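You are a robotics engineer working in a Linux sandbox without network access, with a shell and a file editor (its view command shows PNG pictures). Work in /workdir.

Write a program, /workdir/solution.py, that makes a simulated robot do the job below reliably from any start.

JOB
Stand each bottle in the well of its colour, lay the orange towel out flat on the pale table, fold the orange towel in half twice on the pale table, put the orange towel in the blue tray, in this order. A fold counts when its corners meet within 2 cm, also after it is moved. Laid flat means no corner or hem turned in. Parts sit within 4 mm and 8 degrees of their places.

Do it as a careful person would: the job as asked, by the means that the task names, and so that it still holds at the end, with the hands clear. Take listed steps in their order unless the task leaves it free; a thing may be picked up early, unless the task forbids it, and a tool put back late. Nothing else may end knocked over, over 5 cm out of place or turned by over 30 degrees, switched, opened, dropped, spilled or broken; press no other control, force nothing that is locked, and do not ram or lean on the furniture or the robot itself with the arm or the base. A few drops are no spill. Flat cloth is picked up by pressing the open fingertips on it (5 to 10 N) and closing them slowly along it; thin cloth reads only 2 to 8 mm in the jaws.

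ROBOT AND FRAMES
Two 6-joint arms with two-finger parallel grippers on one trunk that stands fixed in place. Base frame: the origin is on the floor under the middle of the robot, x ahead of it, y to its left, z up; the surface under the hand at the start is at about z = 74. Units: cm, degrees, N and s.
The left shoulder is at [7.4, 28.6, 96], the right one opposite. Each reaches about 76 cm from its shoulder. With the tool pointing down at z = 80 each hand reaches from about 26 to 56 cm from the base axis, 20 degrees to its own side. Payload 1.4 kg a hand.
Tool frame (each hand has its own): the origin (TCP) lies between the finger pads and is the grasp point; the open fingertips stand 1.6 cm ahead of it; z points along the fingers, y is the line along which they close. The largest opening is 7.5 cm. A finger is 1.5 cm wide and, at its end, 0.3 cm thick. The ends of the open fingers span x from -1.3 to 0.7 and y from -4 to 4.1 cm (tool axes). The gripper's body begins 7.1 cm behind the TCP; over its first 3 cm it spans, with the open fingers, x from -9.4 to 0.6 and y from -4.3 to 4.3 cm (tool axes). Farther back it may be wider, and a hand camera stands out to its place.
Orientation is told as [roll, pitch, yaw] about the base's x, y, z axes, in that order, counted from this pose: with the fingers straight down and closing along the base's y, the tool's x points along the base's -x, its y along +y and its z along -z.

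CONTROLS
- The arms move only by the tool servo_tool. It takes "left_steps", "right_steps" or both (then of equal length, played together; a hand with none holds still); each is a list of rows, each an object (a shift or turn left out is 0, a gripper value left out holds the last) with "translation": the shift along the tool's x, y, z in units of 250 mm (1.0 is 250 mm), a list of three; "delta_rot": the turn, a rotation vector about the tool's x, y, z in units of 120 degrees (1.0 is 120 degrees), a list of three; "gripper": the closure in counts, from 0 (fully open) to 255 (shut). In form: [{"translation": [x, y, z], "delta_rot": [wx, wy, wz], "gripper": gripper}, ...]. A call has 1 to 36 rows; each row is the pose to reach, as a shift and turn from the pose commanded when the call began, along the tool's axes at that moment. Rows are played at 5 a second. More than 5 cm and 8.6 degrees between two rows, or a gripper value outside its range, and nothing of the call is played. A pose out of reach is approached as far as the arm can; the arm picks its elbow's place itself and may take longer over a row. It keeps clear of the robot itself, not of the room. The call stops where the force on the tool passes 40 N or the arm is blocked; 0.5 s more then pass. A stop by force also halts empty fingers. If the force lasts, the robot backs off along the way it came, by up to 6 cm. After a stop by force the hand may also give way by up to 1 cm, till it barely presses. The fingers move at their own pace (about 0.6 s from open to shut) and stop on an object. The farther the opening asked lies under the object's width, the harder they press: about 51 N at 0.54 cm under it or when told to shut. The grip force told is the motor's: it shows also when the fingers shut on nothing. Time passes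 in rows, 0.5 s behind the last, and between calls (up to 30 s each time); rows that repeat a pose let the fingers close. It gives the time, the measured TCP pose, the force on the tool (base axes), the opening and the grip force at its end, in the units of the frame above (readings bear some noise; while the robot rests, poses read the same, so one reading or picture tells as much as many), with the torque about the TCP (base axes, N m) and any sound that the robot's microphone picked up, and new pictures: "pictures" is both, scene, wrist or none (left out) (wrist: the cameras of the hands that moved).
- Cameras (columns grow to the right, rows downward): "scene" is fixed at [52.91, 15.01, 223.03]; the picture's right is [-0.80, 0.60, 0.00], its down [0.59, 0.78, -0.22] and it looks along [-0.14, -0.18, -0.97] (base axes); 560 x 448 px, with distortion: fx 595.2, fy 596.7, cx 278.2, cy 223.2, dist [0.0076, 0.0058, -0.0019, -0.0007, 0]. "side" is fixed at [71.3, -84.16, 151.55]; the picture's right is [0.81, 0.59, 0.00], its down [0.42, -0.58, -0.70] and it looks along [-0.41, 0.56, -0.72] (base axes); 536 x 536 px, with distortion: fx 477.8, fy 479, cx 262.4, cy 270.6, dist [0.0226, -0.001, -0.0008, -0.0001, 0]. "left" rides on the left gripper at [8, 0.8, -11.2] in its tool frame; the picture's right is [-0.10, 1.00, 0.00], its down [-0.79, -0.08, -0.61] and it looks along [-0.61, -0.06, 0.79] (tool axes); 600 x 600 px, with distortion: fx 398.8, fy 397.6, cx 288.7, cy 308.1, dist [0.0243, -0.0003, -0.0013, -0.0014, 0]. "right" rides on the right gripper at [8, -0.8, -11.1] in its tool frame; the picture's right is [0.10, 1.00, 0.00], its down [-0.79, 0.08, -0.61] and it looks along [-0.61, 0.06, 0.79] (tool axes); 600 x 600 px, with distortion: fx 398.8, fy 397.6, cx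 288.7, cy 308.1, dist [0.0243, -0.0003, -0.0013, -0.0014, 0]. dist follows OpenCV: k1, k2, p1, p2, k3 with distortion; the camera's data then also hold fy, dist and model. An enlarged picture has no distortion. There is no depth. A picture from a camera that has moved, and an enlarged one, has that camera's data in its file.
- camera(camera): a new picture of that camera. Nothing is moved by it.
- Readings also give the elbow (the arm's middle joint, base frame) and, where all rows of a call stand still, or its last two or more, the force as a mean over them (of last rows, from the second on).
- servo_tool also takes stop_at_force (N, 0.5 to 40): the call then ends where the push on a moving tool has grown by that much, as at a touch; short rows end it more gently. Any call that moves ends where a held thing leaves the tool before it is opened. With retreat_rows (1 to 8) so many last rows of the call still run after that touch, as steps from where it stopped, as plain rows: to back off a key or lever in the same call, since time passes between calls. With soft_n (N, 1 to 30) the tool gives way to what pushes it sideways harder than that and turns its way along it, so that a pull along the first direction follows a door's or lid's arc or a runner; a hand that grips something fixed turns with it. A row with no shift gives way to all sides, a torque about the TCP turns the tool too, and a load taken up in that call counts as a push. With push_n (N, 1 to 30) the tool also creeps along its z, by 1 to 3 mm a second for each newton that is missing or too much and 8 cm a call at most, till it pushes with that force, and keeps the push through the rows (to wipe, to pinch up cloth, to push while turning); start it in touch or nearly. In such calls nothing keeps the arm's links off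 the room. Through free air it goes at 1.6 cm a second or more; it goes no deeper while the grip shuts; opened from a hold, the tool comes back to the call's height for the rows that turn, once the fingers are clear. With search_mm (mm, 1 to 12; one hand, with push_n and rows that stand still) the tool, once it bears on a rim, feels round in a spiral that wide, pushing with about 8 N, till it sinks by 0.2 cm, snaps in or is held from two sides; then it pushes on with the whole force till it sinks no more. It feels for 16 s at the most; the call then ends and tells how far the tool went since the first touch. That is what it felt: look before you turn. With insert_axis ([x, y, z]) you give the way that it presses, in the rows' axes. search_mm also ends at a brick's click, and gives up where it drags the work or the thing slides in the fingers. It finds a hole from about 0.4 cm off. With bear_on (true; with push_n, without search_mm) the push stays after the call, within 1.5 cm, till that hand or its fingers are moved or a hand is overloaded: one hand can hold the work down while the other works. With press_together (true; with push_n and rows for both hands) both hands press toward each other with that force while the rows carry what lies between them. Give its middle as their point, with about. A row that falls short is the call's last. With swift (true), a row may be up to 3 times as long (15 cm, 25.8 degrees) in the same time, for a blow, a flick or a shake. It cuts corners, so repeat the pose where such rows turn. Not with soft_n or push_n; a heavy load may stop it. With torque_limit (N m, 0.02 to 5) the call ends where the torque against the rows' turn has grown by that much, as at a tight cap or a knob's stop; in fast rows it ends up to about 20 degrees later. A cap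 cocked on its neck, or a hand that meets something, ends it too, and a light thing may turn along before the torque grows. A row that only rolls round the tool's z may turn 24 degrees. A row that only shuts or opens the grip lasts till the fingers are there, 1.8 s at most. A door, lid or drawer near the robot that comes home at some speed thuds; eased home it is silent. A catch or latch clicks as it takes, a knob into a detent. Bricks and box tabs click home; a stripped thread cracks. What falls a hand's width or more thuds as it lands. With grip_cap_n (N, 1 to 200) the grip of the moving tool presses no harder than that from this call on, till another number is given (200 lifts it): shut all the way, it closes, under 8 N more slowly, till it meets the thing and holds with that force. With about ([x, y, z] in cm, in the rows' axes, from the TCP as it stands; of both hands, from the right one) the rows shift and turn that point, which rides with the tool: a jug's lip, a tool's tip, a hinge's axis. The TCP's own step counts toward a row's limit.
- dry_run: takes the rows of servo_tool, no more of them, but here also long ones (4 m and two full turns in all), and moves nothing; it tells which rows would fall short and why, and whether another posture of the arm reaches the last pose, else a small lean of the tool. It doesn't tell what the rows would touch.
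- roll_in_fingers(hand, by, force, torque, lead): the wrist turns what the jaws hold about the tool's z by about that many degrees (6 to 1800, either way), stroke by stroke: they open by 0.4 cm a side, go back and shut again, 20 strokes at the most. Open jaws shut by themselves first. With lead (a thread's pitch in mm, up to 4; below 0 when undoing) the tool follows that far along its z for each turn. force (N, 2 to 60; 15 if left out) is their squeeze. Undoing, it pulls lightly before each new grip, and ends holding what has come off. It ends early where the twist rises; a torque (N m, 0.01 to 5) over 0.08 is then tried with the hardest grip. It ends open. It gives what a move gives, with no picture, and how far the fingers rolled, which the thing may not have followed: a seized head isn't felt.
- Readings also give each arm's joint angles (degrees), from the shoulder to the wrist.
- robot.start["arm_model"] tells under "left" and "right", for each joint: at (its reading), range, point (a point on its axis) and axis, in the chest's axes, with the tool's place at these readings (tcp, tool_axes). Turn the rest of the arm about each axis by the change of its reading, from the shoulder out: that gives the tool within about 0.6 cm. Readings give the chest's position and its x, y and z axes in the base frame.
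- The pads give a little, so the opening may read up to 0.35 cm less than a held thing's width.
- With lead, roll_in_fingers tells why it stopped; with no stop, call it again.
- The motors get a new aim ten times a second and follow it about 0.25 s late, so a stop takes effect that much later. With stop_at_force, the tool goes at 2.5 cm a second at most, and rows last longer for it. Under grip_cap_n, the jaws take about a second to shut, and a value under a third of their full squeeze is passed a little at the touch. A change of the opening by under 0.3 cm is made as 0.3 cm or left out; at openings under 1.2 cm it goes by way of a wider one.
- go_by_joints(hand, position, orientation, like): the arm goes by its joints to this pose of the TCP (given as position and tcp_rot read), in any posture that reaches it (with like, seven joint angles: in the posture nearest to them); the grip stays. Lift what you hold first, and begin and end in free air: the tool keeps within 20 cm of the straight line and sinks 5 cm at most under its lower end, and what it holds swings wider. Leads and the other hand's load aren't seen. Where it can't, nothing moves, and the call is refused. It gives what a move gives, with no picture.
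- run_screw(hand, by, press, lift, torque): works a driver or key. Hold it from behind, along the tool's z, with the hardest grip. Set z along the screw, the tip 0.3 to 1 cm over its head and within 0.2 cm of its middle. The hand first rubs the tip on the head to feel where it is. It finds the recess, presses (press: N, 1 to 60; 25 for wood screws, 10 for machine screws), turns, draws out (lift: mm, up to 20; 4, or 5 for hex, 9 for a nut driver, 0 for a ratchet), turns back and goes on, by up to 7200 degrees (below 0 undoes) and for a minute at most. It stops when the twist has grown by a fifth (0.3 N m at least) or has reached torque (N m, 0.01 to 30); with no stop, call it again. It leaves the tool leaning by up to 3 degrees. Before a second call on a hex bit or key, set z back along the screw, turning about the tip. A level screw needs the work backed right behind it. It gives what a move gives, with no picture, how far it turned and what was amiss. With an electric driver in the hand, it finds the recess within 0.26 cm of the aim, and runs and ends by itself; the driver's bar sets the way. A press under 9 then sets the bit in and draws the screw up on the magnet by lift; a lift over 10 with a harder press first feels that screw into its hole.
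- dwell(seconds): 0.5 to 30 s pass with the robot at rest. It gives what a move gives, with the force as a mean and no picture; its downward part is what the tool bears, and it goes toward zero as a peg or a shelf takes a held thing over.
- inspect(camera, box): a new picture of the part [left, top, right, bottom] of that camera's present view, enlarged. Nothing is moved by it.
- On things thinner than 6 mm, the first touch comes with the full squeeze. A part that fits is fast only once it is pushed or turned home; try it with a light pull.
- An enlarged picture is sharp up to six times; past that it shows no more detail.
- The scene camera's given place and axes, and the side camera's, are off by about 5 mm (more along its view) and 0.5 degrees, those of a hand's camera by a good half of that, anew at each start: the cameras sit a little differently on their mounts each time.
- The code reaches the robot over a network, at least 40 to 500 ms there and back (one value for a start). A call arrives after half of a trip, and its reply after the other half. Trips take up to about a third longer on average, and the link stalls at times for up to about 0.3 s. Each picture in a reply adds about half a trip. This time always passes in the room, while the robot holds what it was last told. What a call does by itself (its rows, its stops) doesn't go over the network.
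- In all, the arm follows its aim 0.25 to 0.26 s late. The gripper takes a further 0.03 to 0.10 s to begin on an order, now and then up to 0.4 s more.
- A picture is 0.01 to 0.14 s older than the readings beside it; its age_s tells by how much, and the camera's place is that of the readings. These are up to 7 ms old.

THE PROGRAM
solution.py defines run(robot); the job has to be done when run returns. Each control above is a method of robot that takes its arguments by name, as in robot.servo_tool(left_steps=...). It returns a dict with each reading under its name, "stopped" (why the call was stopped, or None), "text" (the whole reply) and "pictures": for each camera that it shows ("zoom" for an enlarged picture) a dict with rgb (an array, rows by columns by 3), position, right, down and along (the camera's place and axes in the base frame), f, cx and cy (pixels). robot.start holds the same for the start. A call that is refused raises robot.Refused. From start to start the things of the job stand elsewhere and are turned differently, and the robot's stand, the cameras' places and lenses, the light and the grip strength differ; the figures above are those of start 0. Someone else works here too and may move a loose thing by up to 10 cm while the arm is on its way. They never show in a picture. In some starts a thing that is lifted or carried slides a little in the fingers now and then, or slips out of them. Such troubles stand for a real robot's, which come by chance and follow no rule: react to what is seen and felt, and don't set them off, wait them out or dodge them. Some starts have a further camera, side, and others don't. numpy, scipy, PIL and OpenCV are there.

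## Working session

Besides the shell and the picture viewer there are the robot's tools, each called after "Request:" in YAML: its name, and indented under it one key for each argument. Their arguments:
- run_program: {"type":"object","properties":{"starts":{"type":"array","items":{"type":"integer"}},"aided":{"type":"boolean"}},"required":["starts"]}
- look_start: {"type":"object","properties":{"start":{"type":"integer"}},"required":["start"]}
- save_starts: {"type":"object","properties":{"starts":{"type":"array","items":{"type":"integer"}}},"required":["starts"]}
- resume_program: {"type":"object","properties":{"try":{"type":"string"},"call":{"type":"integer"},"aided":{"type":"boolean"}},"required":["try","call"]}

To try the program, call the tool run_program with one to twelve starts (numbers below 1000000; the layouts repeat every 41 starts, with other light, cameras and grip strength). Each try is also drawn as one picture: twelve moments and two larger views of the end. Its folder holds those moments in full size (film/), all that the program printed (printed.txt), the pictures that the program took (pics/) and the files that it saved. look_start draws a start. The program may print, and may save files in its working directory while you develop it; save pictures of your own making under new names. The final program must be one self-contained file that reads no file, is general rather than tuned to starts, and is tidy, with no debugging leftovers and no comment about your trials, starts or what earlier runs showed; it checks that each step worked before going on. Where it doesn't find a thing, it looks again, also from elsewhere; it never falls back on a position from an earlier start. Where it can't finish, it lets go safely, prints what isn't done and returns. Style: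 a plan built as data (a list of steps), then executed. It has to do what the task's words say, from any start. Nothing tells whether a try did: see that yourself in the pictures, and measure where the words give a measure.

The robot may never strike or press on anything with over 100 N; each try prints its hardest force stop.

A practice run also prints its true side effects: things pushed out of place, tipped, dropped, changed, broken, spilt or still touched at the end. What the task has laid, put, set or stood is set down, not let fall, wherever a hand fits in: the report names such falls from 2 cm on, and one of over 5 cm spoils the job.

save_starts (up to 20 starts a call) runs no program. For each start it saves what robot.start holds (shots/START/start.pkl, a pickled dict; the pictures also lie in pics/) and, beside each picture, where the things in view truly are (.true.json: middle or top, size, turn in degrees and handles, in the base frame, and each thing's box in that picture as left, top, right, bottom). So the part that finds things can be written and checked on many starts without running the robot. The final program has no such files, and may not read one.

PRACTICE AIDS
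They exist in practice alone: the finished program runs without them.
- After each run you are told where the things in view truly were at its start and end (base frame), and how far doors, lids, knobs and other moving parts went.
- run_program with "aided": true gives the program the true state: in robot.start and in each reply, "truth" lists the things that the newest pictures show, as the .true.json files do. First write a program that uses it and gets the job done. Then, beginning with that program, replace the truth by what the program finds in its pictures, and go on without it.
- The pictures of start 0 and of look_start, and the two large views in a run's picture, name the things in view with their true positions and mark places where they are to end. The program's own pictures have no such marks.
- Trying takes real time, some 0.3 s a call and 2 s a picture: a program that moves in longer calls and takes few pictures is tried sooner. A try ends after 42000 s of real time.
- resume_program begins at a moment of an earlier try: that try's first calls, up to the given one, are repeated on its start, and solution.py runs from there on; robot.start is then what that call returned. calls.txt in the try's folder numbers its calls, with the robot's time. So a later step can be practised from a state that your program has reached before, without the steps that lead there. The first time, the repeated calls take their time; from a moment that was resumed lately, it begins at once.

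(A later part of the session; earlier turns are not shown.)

Request:
resume_program:
  try: "012_start22"
  call: 70
  aided: true

```text
start 22: the program ran to its end; ended at 151 s after 21 calls; force stops 0; side effects: drip towel is still touched; picture: runs/014_start22/film.png
truly, at the start (base frame, cm): white bottle holder middle [39.7, 33.8, 76.3], turned 101.0 degrees; green treatment bottle middle [32.6, 8.0, 78.9], turned -40.0 degrees; blue treatment bottle middle [30.3, 32.9, 78.9], turned 127.0 degrees; yellow treatment bottle middle [30.7, 22.9, 78.9], turned 11.0 degrees; purple treatment bottle middle [42.0, 14.0, 78.9], turned -60.0 degrees; red treatment bottle middle [23.6, 14.7, 75.4], turned 90.0 degrees; orange towel middle [42.7, -13.0, 76.3], its own corners [[52.0, -13.4, 74.3], [46.7, -2.8, 74.3], [36.7, -0.6, 77.9], [33.2, -24.0, 74.3]], 27% lying open; pale table top [55.0, -29.2, 74.0], turned 90.0 degrees; towel tray top [44.6, -51.5, 74.4], turned -110.0 degrees; small project board middle [37.1, 20.6, 74.4], turned -90.0 degrees; blue tray middle [44.6, -51.5, 75.7], turned -110.0 degrees
truly, at the end (base frame, cm): white bottle holder middle [39.7, 33.8, 76.3], turned 101.0 degrees; green treatment bottle middle [32.6, 8.0, 78.9], turned -40.0 degrees; blue treatment bottle middle [30.3, 32.9, 78.9], turned 127.0 degrees; yellow treatment bottle middle [30.7, 22.9, 78.9], turned 11.0 degrees; purple treatment bottle middle [42.0, 14.0, 78.9], turned -60.0 degrees; red treatment bottle middle [23.6, 14.7, 75.4], turned 90.0 degrees; orange towel middle [36.4, -10.5, 74.5], its own corners [[22.1, -25.9, 75.0], [19.1, 0.8, 80.5], [57.0, 5.4, 74.3], [59.6, -24.0, 74.3]], 90% lying open; pale table top [55.0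, -29.2, 74.0], turned 90.0 degrees; towel tray top [44.6, -51.5, 74.4], turned -110.0 degrees; small project board middle [37.1, 20.6, 74.4], turned -90.0 degrees; blue tray middle [44.6, -51.5, 75.7], turned -110.0 degrees
trouble stopped in row 3 (right hand): the held thing left the tool; the commanded pose is now the measured one
```

```bash
cd /workdir && bash dev/last.sh 4 400
```

```text
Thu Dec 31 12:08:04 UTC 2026
/workdir/runs/014_start22
[11 136s] towel { [[21.0, -27.8, 75.7], [19.3, 1.1, 76.9], [58.2, 5.4, 74.3], [61.6, -23.8, 74.3]], 'lies_open': 0.93}
[15 140s] towel { [[23.6, -27.6, 75.0], [19.2, 1.0, 77.0], [58.2, 5.4, 74.3], [61.6, -23.8, 74.3]], 'lies_open': 0.92}
[15 140s] cost 2.96 {'left': ((38.74), ([-0.14, -0.11, -0.98])), 'right': ((-36.25), ([-0.14,  0.1 , -0.98]))}
[18 149s]    mv l tip [20.21 -0.71 74.5 ]  2.86 F [ 0.6 -0.1  9.3] w 0.42 {'push_n': 6}  
[18 149s]    mv r tip [ 24.25 -25.96  74.23]  1.87 F [1.2 0.6 8. ] w 0.38 {'push_n': 6}  
[19 150s]    mv l tip [19.99  0.8  77.1 ]  1.05 F [ 1.8 -2.7 -1.9] w 0.4  stopped in row 3 (right hand): the held thing left the tool; the commanded pose is now the measured one 
[19 150s]    mv r tip [ 24.16 -26.94  77.35]  0.22 F [-0.1 -0.8 -1.9] w 0.0  stopped in row 3 (right hand): the held thing left the tool; the commanded pose is now the measured one 
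[21 150s] towel { [[22.1, -25.9, 75.0], [19.1, 0.8, 80.5], [57.0, 5.4, 74.3], [59.6, -24.0, 74.3]], 'lies_open': 0.9}
9 pictures
```

View /workdir/viz/a.jpg

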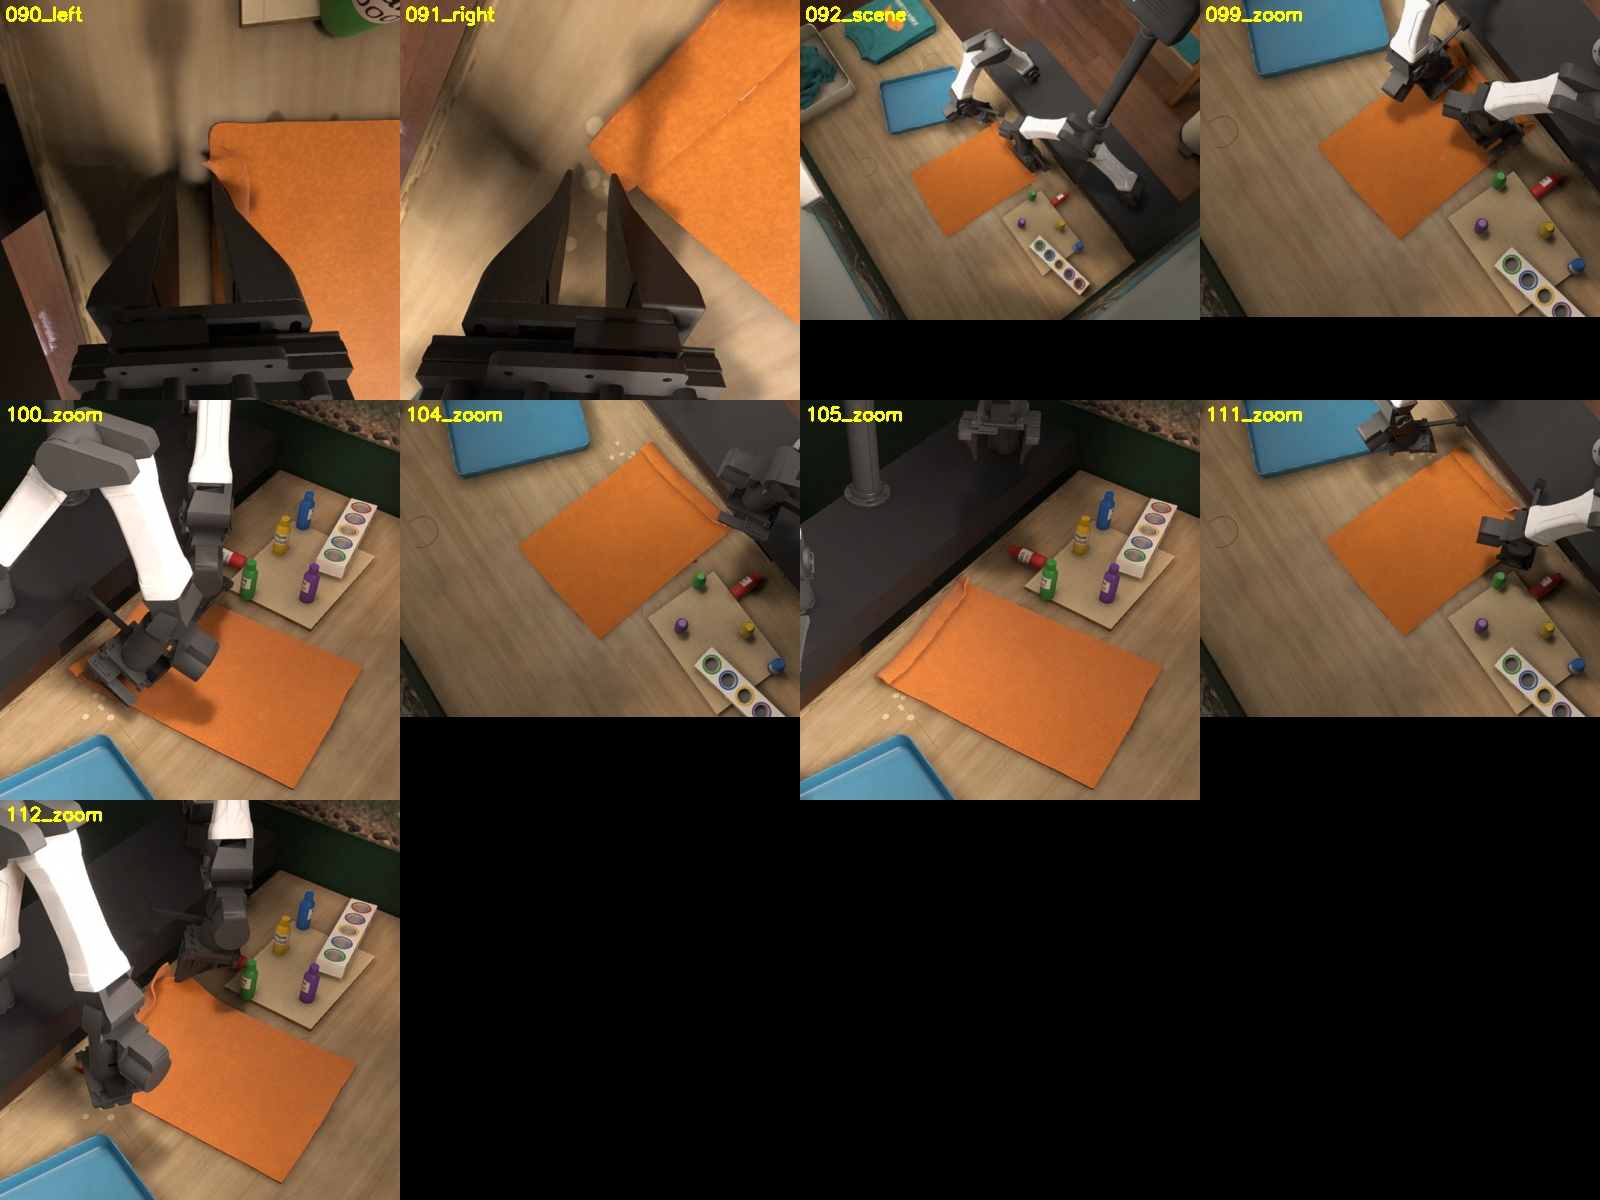

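```bash
cd /workdir
tail -12 runs/014_start22/calls.txt
cat > src/t6.py <<'E'

GRID=Grid((18,-35),(60,8),4).points().reshape(-1,3)
def pinch_pair(rig,a,b,toward,O,inset=1.3,kinds=('diag','diag')):
    e=unit(at_height(b-a,0));d=np.cross(UP,e);d*=np.sign(d@toward)
    P=[Pinch(p+inset*unit(d+s*e),bearing(d+s*e)) if k=='diag' else Pinch(p+inset*s*e+1.5*d,bearing(e)) for p,s,k in ((a,1,kinds[0]),(b,-1,kinds[1]))]
    cost,poses=plan_pinches(rig,P,O);dbg('cost',cost,{h:(yaw_of(p.R),p.R[:,2]) for h,p in poses.items()})
    hover(rig,poses,O);pinch_cloth(rig,poses)
    for h in poses: rig.hand_view(h)
    dbg('held',truth('orange towel')['own_corners'],{h:rig.arms[h].tip for h in poses})
    return {h:placed(p,FINGERTIP) for h,p in poses.items()},{h:yaw_of(p.R) for h,p in poses.items()},d
def run(robot):
    rig=resumed_rig(robot);O=true_obstacles();yc=-14
    try:
        c=np.array(truth('orange towel')['own_corners'])
        base,yaws,d=pinch_pair(rig,c[2],c[3],heading(180),O)
        def both(*P): return {h:[np.array([x,y+13.4*s,z]) for x,y,z in P] for h,s in HANDS.items()}
        carry(rig,both((58,-9,92),(60,-9,108),(64,-8,122),(73,-4,120)),yaws,O,speed=16);corners(rig)
        carry(rig,both((66,-7,113),(54,-11,103),(42,-13,92),(32,-14,83),(25,-14,77)),yaws,O,speed=14);corners(rig)
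        let_go(rig,HANDS,O);clear_view(rig,GRID);c=corners(rig)
        base,yaws,d=pinch_pair(rig,c[2],c[3],heading(0),O)
        def path(*sh): return {h:[base[h]+s*d+z*UP for s,z in sh] for h in base}
        carry(rig,path((0,14),(0,26),(0,35)),yaws,O,speed=14);corners(rig)
        carry(rig,path((-2,28),(-1,23)),yaws,O,speed=14);c=corners(rig)
        e=unit(at_height(c[0]-c[1],0));d=np.cross(UP,e)
        base={'left':at_height(c[1]+.9*(e-d),74),'right':at_height(c[0]-.9*(e+d),74)}
        carry(rig,path((-14,16),(-6,9),(-1,4),(0,2)),yaws,O,speed=10);corners(rig)
        let_go(rig,HANDS,O);clear_view(rig,GRID);c=corners(rig)
        a=(c[1]+c[2])/2
        base,yaws,d2=pinch_pair(rig,a,a-21.8*d,e,O,kinds=('diag','crease'))
        d=d2
        carry(rig,path((2,9),(8,14)),yaws,O,speed=10);c=corners(rig)
        far=(at_height((c[0]+c[3])/2,74)-list(base.values())[0])@d-0.9
        carry(rig,path((far-10,12),(far-4,7),(far,3)),yaws,O,speed=10);corners(rig)
        let_go(rig,HANDS,O);clear_view(rig,GRID);c=corners(rig)
    except Trouble as e: print('trouble',e);corners(rig)
E
python3 dev/build.py res tcommon t6
```

```text
80 136.1 s inspect
81 136.4 s inspect
82 137.7 s servo_tool
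83 140.0 s servo_tool
84 140.2 s inspect
85 140.4 s inspect
86 144.4 s servo_tool
87 146.1 s servo_tool
88 149.3 s servo_tool
89 150.5 s servo_tool
90 150.7 s inspect
91 150.9 s inspect
971 lines
```

Request:
resume_program:
  try: "014_start22"
  call: 85
  aided: true

```text
start 22: the program ran to its end; ended at 156 s after 13 calls; force stops 0; side effects: drip towel is still touched; picture: runs/015_start22/film.png
truly, at the start (base frame, cm): white bottle holder middle [39.7, 33.8, 76.3], turned 101.0 degrees; green treatment bottle middle [32.6, 8.0, 78.9], turned -40.0 degrees; blue treatment bottle middle [30.3, 32.9, 78.9], turned 127.0 degrees; yellow treatment bottle middle [30.7, 22.9, 78.9], turned 11.0 degrees; purple treatment bottle middle [42.0, 14.0, 78.9], turned -60.0 degrees; red treatment bottle middle [23.6, 14.7, 75.4], turned 90.0 degrees; orange towel middle [42.7, -13.0, 76.3], its own corners [[52.0, -13.4, 74.3], [46.7, -2.8, 74.3], [36.7, -0.6, 77.9], [33.2, -24.0, 74.3]], 27% lying open; pale table top [55.0, -29.2, 74.0], turned 90.0 degrees; towel tray top [44.6, -51.5, 74.4], turned -110.0 degrees; small project board middle [37.1, 20.6, 74.4], turned -90.0 degrees; blue tray middle [44.6, -51.5, 75.7], turned -110.0 degrees
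truly, at the end (base frame, cm): white bottle holder middle [39.7, 33.8, 76.3], turned 101.0 degrees; green treatment bottle middle [32.6, 8.0, 78.9], turned -40.0 degrees; blue treatment bottle middle [30.3, 32.9, 78.9], turned 127.0 degrees; yellow treatment bottle middle [30.7, 22.9, 78.9], turned 11.0 degrees; purple treatment bottle middle [42.0, 14.0, 78.9], turned -60.0 degrees; red treatment bottle middle [23.6, 14.7, 75.4], turned 90.0 degrees; orange towel middle [42.4, -13.6, 77.0], its own corners [[27.0, -27.9, 75.0], [27.0, 1.0, 77.0], [65.8, -4.2, 74.3], [58.2, -23.1, 92.0]], 78% lying open; pale table top [55.0, -29.2, 74.0], turned 90.0 degrees; towel tray top [44.6, -51.5, 74.4], turned -110.0 degrees; small project board middle [37.1, 20.6, 74.4], turned -90.0 degrees; blue tray middle [44.6, -51.5, 75.7], turned -110.0 degrees
trouble stopped in row 6 (left hand): the held thing left the tool; the commanded pose is now the measured one
```

```bash
cd /workdir && bash dev/last.sh 5 340
```

```text
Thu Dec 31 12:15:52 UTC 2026
/workdir/runs/015_start22
[4 0s] cost 3.44 {'left': ((-53.35), ([ 0.3 , -0.4 , -0.87])), 'right': ((51.64), ([ 0.31,  0.39, -0.87]))}
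[7 151s]    mv l tip [57.72  3.52 74.48]  1.82 F [-3.2  1.2  6. ] w 0.29 {'push_n': 6}  
[7 151s]    mv r tip [ 60.97 -22.16  74.12]  1.31 F [-3.6  0.1  6.4] w 0.34 {'push_n': 6}  
[10 152s] held [[25.3, -27.4, 75.0], [21.6, 1.3, 77.0], [58.2, 4.5, 77.2], [60.9, -22.9, 77.2]] {'left': ([57.33,  4.19, 77.41]), 'right': ([ 60.33, -22.71,  77.36])}
[11 156s]    mv l tip [57.89  4.85 91.86]  63.43 F [-1.1  0.2  0.5] w 0.0  stopped in row 6 (left hand): the held thing left the tool; the commanded pose is now the measured one 
[11 156s]    mv r tip [ 57.93 -22.61  91.82]  63.57 F [ 0.1  0.  -1.3] w 0.34  stopped in row 6 (left hand): the held thing left the tool; the commanded pose is now the measured one 
[13 156s] towel { [[27.0, -27.9, 75.0], [27.0, 1.0, 77.0], [65.8, -4.2, 74.3], [58.2, -23.1, 92.0]], 'lies_open': 0.78}
8 pictures
```

View /workdir/viz/a.jpg

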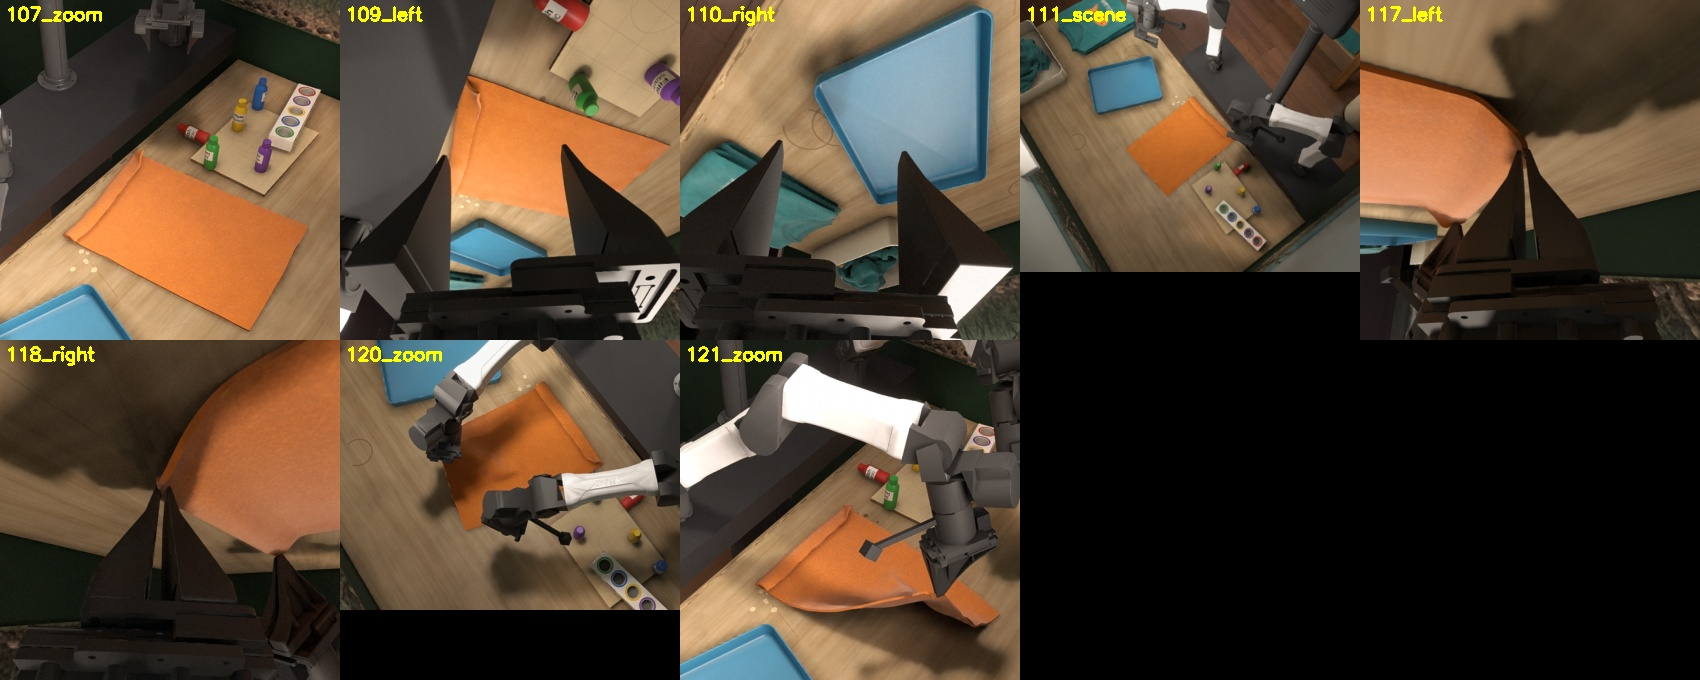

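```bash
cd /workdir && grep mv runs/015_start22/log.txt | cut -c1-140
cat > src/t7.py <<'E'

def side_zoom(rig,p,r=8):
    v=View.of(_S['side']);px=v.pixel(p+circle(r));c=px.mean(0);s=max(np.ptp(px,axis=0).max()/2,45)
    rig.call('inspect',camera='side',box=[int(c[0]-s),int(c[1]-s),int(c[0]+s),int(c[1]+s)])
def wrist_zoom(rig,h):
    rig.call('inspect',camera=h,box=[170,130,410,370])
def study(rig,P,O,opening,steps):
    # P: hand -> (inner point, outward direction)
    poses={}
    for h,(p,d) in P.items():
        cost,poses[h]=pinch_posture(rig,h,Pinch(p+d*opening/2,bearing(d)),O,poses.get(opposite(h)),8.);dbg(h,cost,yaw_of(poses[h].R),poses[h].R[:,2])
    hover(rig,poses,O)
    rig.travel({h:[shifted(p,z*UP) for z in (3,1.5,.6)] for h,p in poses.items()},opening=opening,loaded=True)
    for h in P:
        arm=rig.arms[h];d=P[h][1];w0=opening;opt=dict(push_n=6,insert_axis=(-UP@arm.told.R).tolist())
        try: rig.move({h:[arm.aim]*3},**opt)
        except Trouble as e: dbg(e);opt=dict(push_n=6);rig.move({h:[arm.aim]*3},**opt)
        wrist_zoom(rig,h)
        for w in steps:
            W=np.linspace(w0,w,5)[1:]
            rig.move({h:[shifted(arm.aim,-d*(w0-x)/2) for x in W]},opening=list(W),**opt);w0=w
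            wrist_zoom(rig,h);dbg(h,truth('orange towel')['own_corners'],truth('orange towel')['top_z'])
    rig.travel({h:[shifted(rig.arms[h].aim,6*UP)] for h in P},speed=8)
    for h in P: wrist_zoom(rig,h);side_zoom(rig,rig.arms[h].tip)
    dbg(truth('orange towel')['own_corners'])
    e=unit(rig.arms['left'].tip-rig.arms['right'].tip)
    for k in range(12):
        s=rig.move({h:[shifted(rig.arms[h].aim,e*s*0.5)] for h,s in HANDS.items()},loaded=True,rest=1)
        dbg('pull',norm(rig.arms['left'].tip-rig.arms['right'].tip),[(rig.arms[h].force@e,rig.arms[h].opening) for h in HANDS])
        if s or min(a.opening for a in rig.arms.values())<.1 or abs(rig.arms['left'].force@e)>20: break
    for h in P: wrist_zoom(rig,h)
def run(robot):
    rig=resumed_rig(robot);O=true_obstacles();_S['side']=robot.camera(camera='side')['pictures']['side']
    try:
        c=np.array(truth('orange towel')['own_corners']);e=unit(at_height(c[2]-c[3],0));d=np.cross(e,UP)
        study(rig,{'left':(c[2]-5.5*unit(e+d),unit(e+d)),'right':(c[3]+6.2*e-1.0*d,-e)},O,6.0,(4.2,2.4,0))
    except Trouble as e: print('trouble',e);corners(rig)
E
python3 dev/build.py res tcommon t7; sed -i 's#^rm -f.*#python3 /workdir/dev/m.py $(basename $d) ${1:-5} ${2:-340} $(ls $d/pics/*.png | xargs -n1 basename | cut -d_ -f1 | uniq | tail -n +${3:-5})#' dev/last.sh
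```

```text
[5 146s]    mv l tip [57.7   4.07 88.53] err [ 0.29 -0.31  0.53] 0.35 F [-5.9  2.5 -0.7] w 4.49   
[5 146s]    mv r tip [ 60.79 -22.96  87.89] err [ 0.22  0.06 -0.08] 0.65 F [-5.2  0.3 -1.2] w 4.47   
[6 148s]    mv l tip [57.26  4.46 74.69] err [-0.13  0.07  0.09] 0.31 F [ 1.4 -0.8  1.8] w 4.49   
[6 148s]    mv r tip [ 60.61 -23.05  74.67] err [ 0.06 -0.05  0.1 ] 0.53 F [4.4 0.  0.1] w 4.47   
[7 151s]    mv l tip [57.72  3.52 74.48] err [ 0.35 -0.84 -0.13] 1.82 F [-3.2  1.2  6. ] w 0.29 {'push_n': 6}  
[7 151s]    mv r tip [ 60.97 -22.16  74.12] err [ 0.44  0.84 -0.47] 1.31 F [-3.6  0.1  6.4] w 0.34 {'push_n': 6}  
[8 152s]    mv l tip [57.33  4.19 77.41] err [-0.03 -0.16 -0.62] 1.66 F [ 2.7 -3.4 -0.3] w 0.29   
[8 152s]    mv r tip [ 60.33 -22.71  77.36] err [-0.2   0.24 -0.68] 1.59 F [ 0.9  3.  -1.4] w 0.34   
[11 156s]    mv l tip [57.89  4.85 91.86] err [-14.04  -5.26 -27.2 ] 63.43 F [-1.1  0.2  0.5] w 0.0  stopped in row 6 (left hand): the held 
[11 156s]    mv r tip [ 57.93 -22.61  91.82] err [-12.25  -5.1  -28.13] 63.57 F [ 0.1  0.  -1.3] w 0.34  stopped in row 6 (left hand): the h
973 lines
```

Request:
resume_program:
  try: "014_start22"
  call: 85
  aided: true

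```text
start 22: the program ran to its end; ended at 179 s after 42 calls; force stops 0; side effects: drip towel is still touched; picture: runs/016_start22/film.png
truly, at the start (base frame, cm): white bottle holder middle [39.7, 33.8, 76.3], turned 101.0 degrees; green treatment bottle middle [32.6, 8.0, 78.9], turned -40.0 degrees; blue treatment bottle middle [30.3, 32.9, 78.9], turned 127.0 degrees; yellow treatment bottle middle [30.7, 22.9, 78.9], turned 11.0 degrees; purple treatment bottle middle [42.0, 14.0, 78.9], turned -60.0 degrees; red treatment bottle middle [23.6, 14.7, 75.4], turned 90.0 degrees; orange towel middle [42.7, -13.0, 76.3], its own corners [[52.0, -13.4, 74.3], [46.7, -2.8, 74.3], [36.7, -0.6, 77.9], [33.2, -24.0, 74.3]], 27% lying open; pale table top [55.0, -29.2, 74.0], turned 90.0 degrees; towel tray top [44.6, -51.5, 74.4], turned -110.0 degrees; small project board middle [37.1, 20.6, 74.4], turned -90.0 degrees; blue tray middle [44.6, -51.5, 75.7], turned -110.0 degrees
truly, at the end (base frame, cm): white bottle holder middle [39.7, 33.8, 76.3], turned 101.0 degrees; green treatment bottle middle [32.6, 8.0, 78.9], turned -40.0 degrees; blue treatment bottle middle [30.3, 32.9, 78.9], turned 127.0 degrees; yellow treatment bottle middle [30.7, 22.9, 78.9], turned 11.0 degrees; purple treatment bottle middle [42.0, 14.0, 78.9], turned -60.0 degrees; red treatment bottle middle [23.6, 14.7, 75.4], turned 90.0 degrees; orange towel middle [39.2, -11.0, 75.3], its own corners [[25.1, -27.4, 75.0], [21.3, 1.2, 77.0], [55.1, 4.1, 79.7], [60.7, -20.8, 77.2]], 86% lying open; pale table top [55.0, -29.2, 74.0], turned 90.0 degrees; towel tray top [44.6, -51.5, 74.4], turned -110.0 degrees; small project board middle [37.1,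 20.6, 74.4], turned -90.0 degrees; blue tray middle [44.6, -51.5, 75.7], turned -110.0 degrees
```

```bash
cd /workdir && bash dev/last.sh 4 400 6
```

```text
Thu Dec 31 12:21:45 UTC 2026
/workdir/runs/016_start22
[4 0s] left 5.07 -53.36 [ 0.3  -0.4  -0.87]
[4 0s] right 1.44 6.64 [ 0.5   0.06 -0.87]
[7 149s]    mv l tip [56.63  3.2  74.49]  0.55 F [-4.5  4.8  6.8] w 6.01 {'push_n': 6, 'insert_axis': [0.51, -0.03, 0.85]}  
[9 151s]    mv l tip [56.38  2.5  74.51]  0.95 F [0.8 1.9 7.9] w 3.99 {'push_n': 6, 'insert_axis': [0.51, -0.03, 0.85]}  
[10 151s] left [[23.6, -27.5, 75.0], [19.8, 1.2, 77.0], [58.6, 5.0, 74.4], [61.6, -23.8, 74.2]] 77.0
[11 153s]    mv l tip [56.08  1.75 74.51]  1.28 F [-3.9  2.8  5.9] w 2.16 {'push_n': 6, 'insert_axis': [0.51, -0.03, 0.85]}  
[12 153s] left [[23.6, -27.5, 75.0], [20.3, 1.3, 77.0], [57.4, 3.5, 74.3], [61.6, -23.8, 74.2]] 77.0
[13 155s]    mv l tip [55.75  1.03 74.53]  2.24 F [1.9 1.7 7.5] w 0.55 {'push_n': 6, 'insert_axis': [0.51, -0.03, 0.85]}  
[14 155s] left [[23.6, -27.4, 75.0], [20.9, 1.4, 77.0], [56.7, 2.5, 74.2], [61.6, -23.8, 74.2]] 77.0
[15 157s]    mv r tip [ 60.55 -20.81  74.25]  1.05 F [-1.1  0.7  8. ] w 5.96 {'push_n': 6, 'insert_axis': [0.56, 0.03, 0.82]}  
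[17 158s]    mv r tip [ 60.78 -20.2   74.23]  1.81 F [-3.  -2.7  8.8] w 4.03 {'push_n': 6, 'insert_axis': [0.56, 0.03, 0.82]}  
[18 158s] right [[23.8, -27.4, 75.0], [20.9, 1.4, 77.0], [56.6, 2.4, 74.2], [62.2, -22.5, 74.1]] 77.0
[19 160s]    mv r tip [ 60.85 -19.47  74.24]  2.28 F [-1.5 -2.3  6.5] w 2.25 {'push_n': 6, 'insert_axis': [0.56, 0.03, 0.82]}  
[20 160s] right [[24.1, -27.4, 75.0], [20.9, 1.4, 77.0], [56.6, 2.4, 74.2], [62.1, -20.8, 74.1]] 77.0
[21 162s]    mv r tip [ 60.99 -18.31  74.21]  3.08 F [ 0.1 -1.7  7.7] w 0.32 {'push_n': 6, 'insert_axis': [0.56, 0.03, 0.82]}  
[22 162s] right [[24.4, -27.5, 75.0], [20.9, 1.3, 77.0], [56.6, 2.4, 74.2], [61.8, -19.9, 74.3]] 77.0
[27 164s] [[24.4, -27.5, 75.0], [20.9, 1.3, 77.0], [55.3, 2.6, 78.9], [60.2, -18.5, 77.4]]
[28 166s] pull 20.71 [((0.00), 0.5), ((0.60), 0.29)]
[29 167s] pull 21.62 [((-2.77), 0.5), ((0.37), 0.29)]
[30 168s] pull 22.46 [((-2.58), 0.5), ((0.44), 0.29)]
[31 169s] pull 23.07 [((-2.80), 0.53), ((1.10), 0.29)]
[32 170s] pull 23.66 [((-3.20), 0.53), ((1.69), 0.29)]
[33 171s] pull 24.09 [((-4.80), 0.53), ((1.76), 0.29)]
[34 172s] pull 24.42 [((-2.47), 0.53), ((3.87), 0.29)]
[35 173s] pull 24.68 [((-4.93), 0.53), ((4.46), 0.29)]
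[36 174s] pull 24.99 [((-7.21), 0.53), ((6.15), 0.29)]
[37 175s] pull 25.21 [((-8.15), 0.53), ((6.43), 0.29)]
[38 176s] pull 25.44 [((-8.88), 0.53), ((8.04), 0.29)]
[39 178s] pull 26.86 [((-7.78), 0.25), ((7.20), 0.29)]
14 pictures
```

View /workdir/viz/a.jpg

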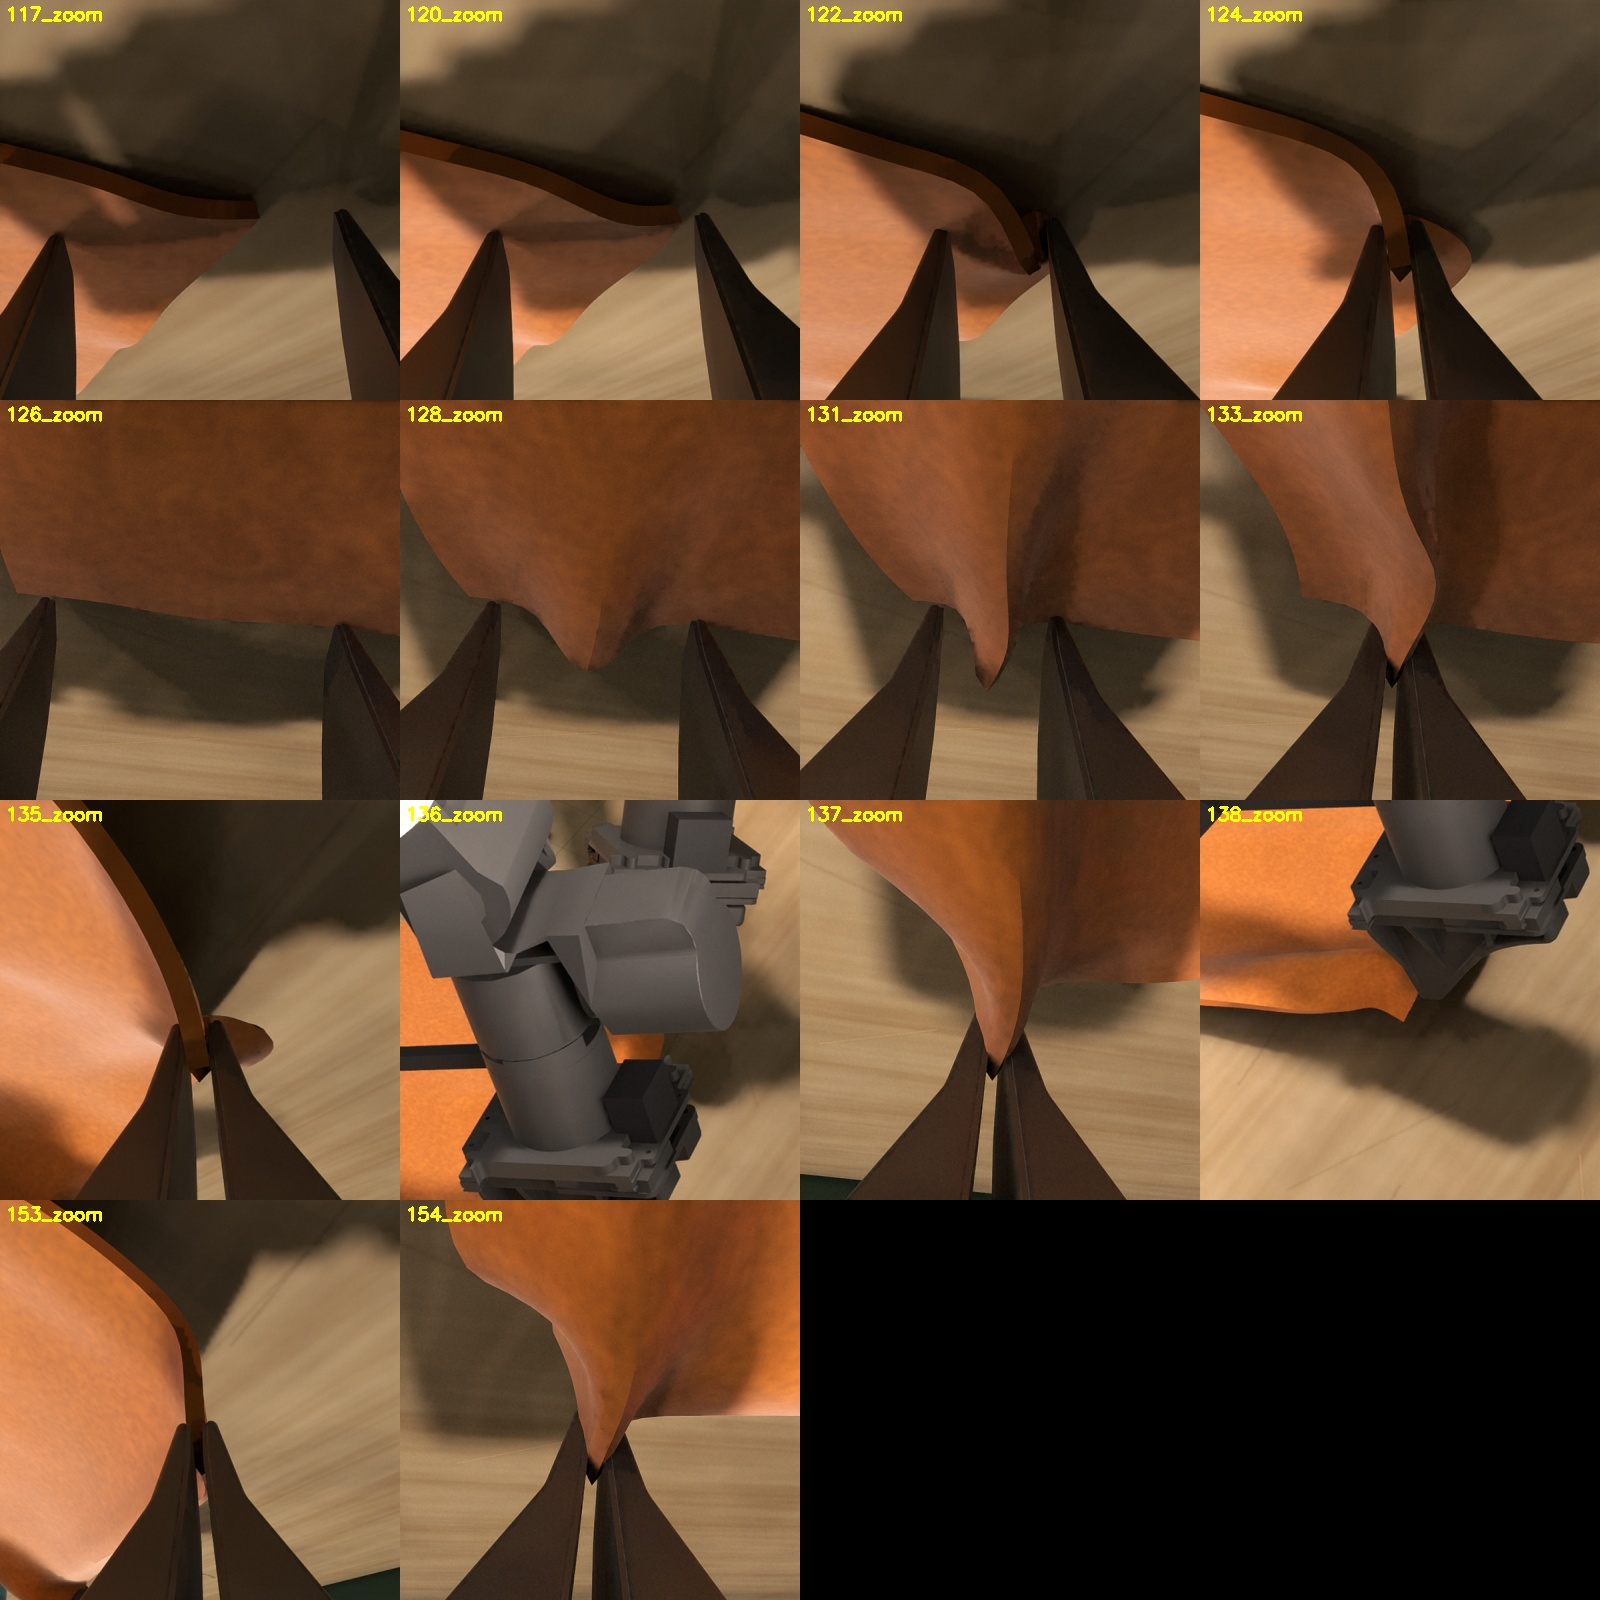

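```bash
cd /workdir
python3 - <<'E'
s=open('/workdir/src/p6_cloth.py').read()
s=s.replace("PINCH_OPENING = 4.5\nPINCH_DEPTH = 0.45\n","PINCH_OPENING = 6.0\n")
a=s.index("def pinch_cloth");b=s.index("def check_hold")
s=s[:a]+'''def pinch_cloth(rig, poses, inward):
    """From above: press the open fingertips on the cloth, close them along it and lift it.

    The finger on the inward side stays where it is, so the cloth is not dragged.
    """
    rig.travel({hand: [shifted(pose, z * UP) for z in (3, 1.5, 0.6)]
                for hand, pose in poses.items()}, opening=PINCH_OPENING, loaded=True)
    widths = np.r_[[PINCH_OPENING] * 3, np.linspace(PINCH_OPENING - 0.5, 1.3, 9), 0]
    for hand, pose in poses.items():
        drift = pose.R[:, 1] * np.sign(pose.R[:, 1] @ inward[hand])
        way = [shifted(pose, 0.6 * UP + drift * max((PINCH_OPENING - width) / 2, 0.12 * (1 - k % 2)))
               for k, width in enumerate(widths)]
        press = {"push_n": 6, "insert_axis": (-UP @ pose.R).tolist()}
        if rig.move({hand: way}, opening=widths, **press):
            rig.set_jaws([hand], 0.0, **press)
    rig.travel({hand: [Pose(rig.arms[hand].pose.p + 4 * UP, pose.R)]
                for hand, pose in poses.items()}, speed=8)
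    check_hold(rig, poses)


'''+s[b:]
open('/workdir/src/p6_cloth.py','w').write(s)
s=open('/workdir/src/t6.py').read()
s=s.replace("inset=1.3","inset=1.8").replace("hover(rig,poses,O);pinch_cloth(rig,poses)","near=lambda p:min(P,key=lambda q:norm(q.point-p.p));hover(rig,poses,O);pinch_cloth(rig,poses,{h:heading(near(p).across) for h,p in poses.items()})")
s=s.replace("for h in poses: rig.hand_view(h)","for h in poses: rig.call('inspect',camera=h,box=[140,100,440,400])").replace("13.4*s","12.8*s").replace(".9*(e","1.9*(e").replace("@d-0.9","@d-1.9")
s=s.replace("return {h:placed(p,FINGERTIP) for","return {h:placed(p,FINGERTIP)+1.2*heading(near(p).across) for")
open('/workdir/src/t6.py','w').write(s)
E
python3 dev/build.py res tcommon t6
```

```text
977 lines
```

Request:
resume_program:
  try: "014_start22"
  call: 85
  aided: true

```text
start 22: the program ran to its end; ended at 192 s after 32 calls; force stops 0; side effects: drip towel is still touched; picture: runs/017_start22/film.png
truly, at the start (base frame, cm): white bottle holder middle [39.7, 33.8, 76.3], turned 101.0 degrees; green treatment bottle middle [32.6, 8.0, 78.9], turned -40.0 degrees; blue treatment bottle middle [30.3, 32.9, 78.9], turned 127.0 degrees; yellow treatment bottle middle [30.7, 22.9, 78.9], turned 11.0 degrees; purple treatment bottle middle [42.0, 14.0, 78.9], turned -60.0 degrees; red treatment bottle middle [23.6, 14.7, 75.4], turned 90.0 degrees; orange towel middle [42.7, -13.0, 76.3], its own corners [[52.0, -13.4, 74.3], [46.7, -2.8, 74.3], [36.7, -0.6, 77.9], [33.2, -24.0, 74.3]], 27% lying open; pale table top [55.0, -29.2, 74.0], turned 90.0 degrees; towel tray top [44.6, -51.5, 74.4], turned -110.0 degrees; small project board middle [37.1, 20.6, 74.4],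 turned -90.0 degrees; blue tray middle [44.6, -51.5, 75.7], turned -110.0 degrees
truly, at the end (base frame, cm): white bottle holder middle [39.7, 33.8, 76.3], turned 101.0 degrees; green treatment bottle middle [32.6, 8.0, 78.9], turned -40.0 degrees; blue treatment bottle middle [30.3, 32.9, 78.9], turned 127.0 degrees; yellow treatment bottle middle [30.7, 22.9, 78.9], turned 11.0 degrees; purple treatment bottle middle [42.0, 14.0, 78.9], turned -60.0 degrees; red treatment bottle middle [23.6, 14.7, 75.4], turned 90.0 degrees; orange towel middle [32.4, -25.9, 84.8], its own corners [[43.1, -24.0, 74.3], [32.5, -17.7, 75.2], [30.7, -14.3, 77.5], [27.7, -27.2, 97.4]], 22% lying open; pale table top [55.0, -29.2, 74.0], turned 90.0 degrees; towel tray top [44.6, -51.5, 74.4], turned -110.0 degrees; small project board middle [37.1, 20.6, 74.4], turned -90.0 degrees; blue tray middle [44.6, -51.5, 75.7], turned -110.0 degrees
trouble stopped in row 11 (left hand): the held thing left the tool; the commanded pose is now the measured one
```

```bash
cd /workdir && bash dev/last.sh 6 320
```

```text
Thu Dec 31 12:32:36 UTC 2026
/workdir/runs/017_start22
[4 0s] cost 3.44 {'left': ((-53.35), ([ 0.3 , -0.4 , -0.87])), 'right': ((51.64), ([ 0.31,  0.39, -0.87]))}
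[7 151s]    mv l tip [55.8   2.15 74.56]  2.7 F [2.6 3.2 8.8] w 0.34 {'push_n': 6, 'insert_axis': [0.49, 0.0, 0.86]}  
[8 155s]    mv r tip [ 58.99 -20.97  74.24]  2.55 F [ 3.3 -2.6  7.4] w 0.44 {'push_n': 6, 'insert_axis': [0.49, 0.0, 0.86]}  
[11 156s] held [[24.5, -27.3, 75.0], [20.8, 1.3, 77.0], [55.6, 3.2, 76.9], [58.6, -21.6, 77.2]] {'left': ([54.63,  2.32, 77.44]), 'right': ([ 57.85, -20.99,  77.3 ])}
[14 161s] towel { [[73.4, -18.1, 75.9], [72.1, 11.5, 77.0], [74.3, 8.9, 119.7], [73.3, -16.6, 119.2]], 'lies_open': 0.09}
[17 168s] towel { [[67.1, -27.0, 74.3], [66.0, 2.7, 75.3], [26.1, -1.2, 76.3], [26.4, -27.4, 77.7]], 'lies_open': 0.92}
[22 175s] towel { [[67.1, -27.0, 74.3], [66.0, 2.7, 75.3], [27.3, 1.0, 74.9], [28.1, -28.1, 76.0]], 'lies_open': 0.94}
[22 175s] cost 0.0 {'left': ((-133.42), ([ 0.,  0., -1.])), 'right': ((-43.42), ([ 0.,  0., -1.]))}
[25 183s]    mv l tip [30.28 -1.56 74.49]  1.93 F [-4.   3.2  8.5] w 0.36 {'push_n': 6, 'insert_axis': [0.0, 0.0, 1.0]}  
[26 187s]    mv r tip [ 31.01 -24.92  74.12]  1.07 F [ 1.3 -2.3  5.7] w 0.42 {'push_n': 6, 'insert_axis': [0.0, 0.0, 1.0]}  
[29 188s] held [[66.7, -27.0, 74.3], [65.5, 2.7, 75.3], [30.6, -2.4, 78.2], [27.6, -27.1, 74.6]] {'left': ([30.58, -2.17, 78.03]), 'right': ([ 31.48, -24.97,  77.91])}
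[30 191s]    mv l tip [ 29.69  -1.05 103.33]  9.66 F [-0.1  0.5 -2.8] w 0.06  stopped in row 11 (left hand): the held thing left the tool; the commanded pose is now the measured one 
[30 191s]    mv r tip [ 29.99 -25.85 102.92]  14.14 F [ 0.4  0.3 -2.2] w 0.42  stopped in row 11 (left hand): the held thing left the tool; the commanded pose is now the measured one 
[32 191s] towel { [[44.7, -25.3, 74.3], [32.5, -17.7, 75.2], [30.7, -11.5, 78.8], [28.9, -28.4, 98.2]], 'lies_open': 0.24}
12 pictures
```

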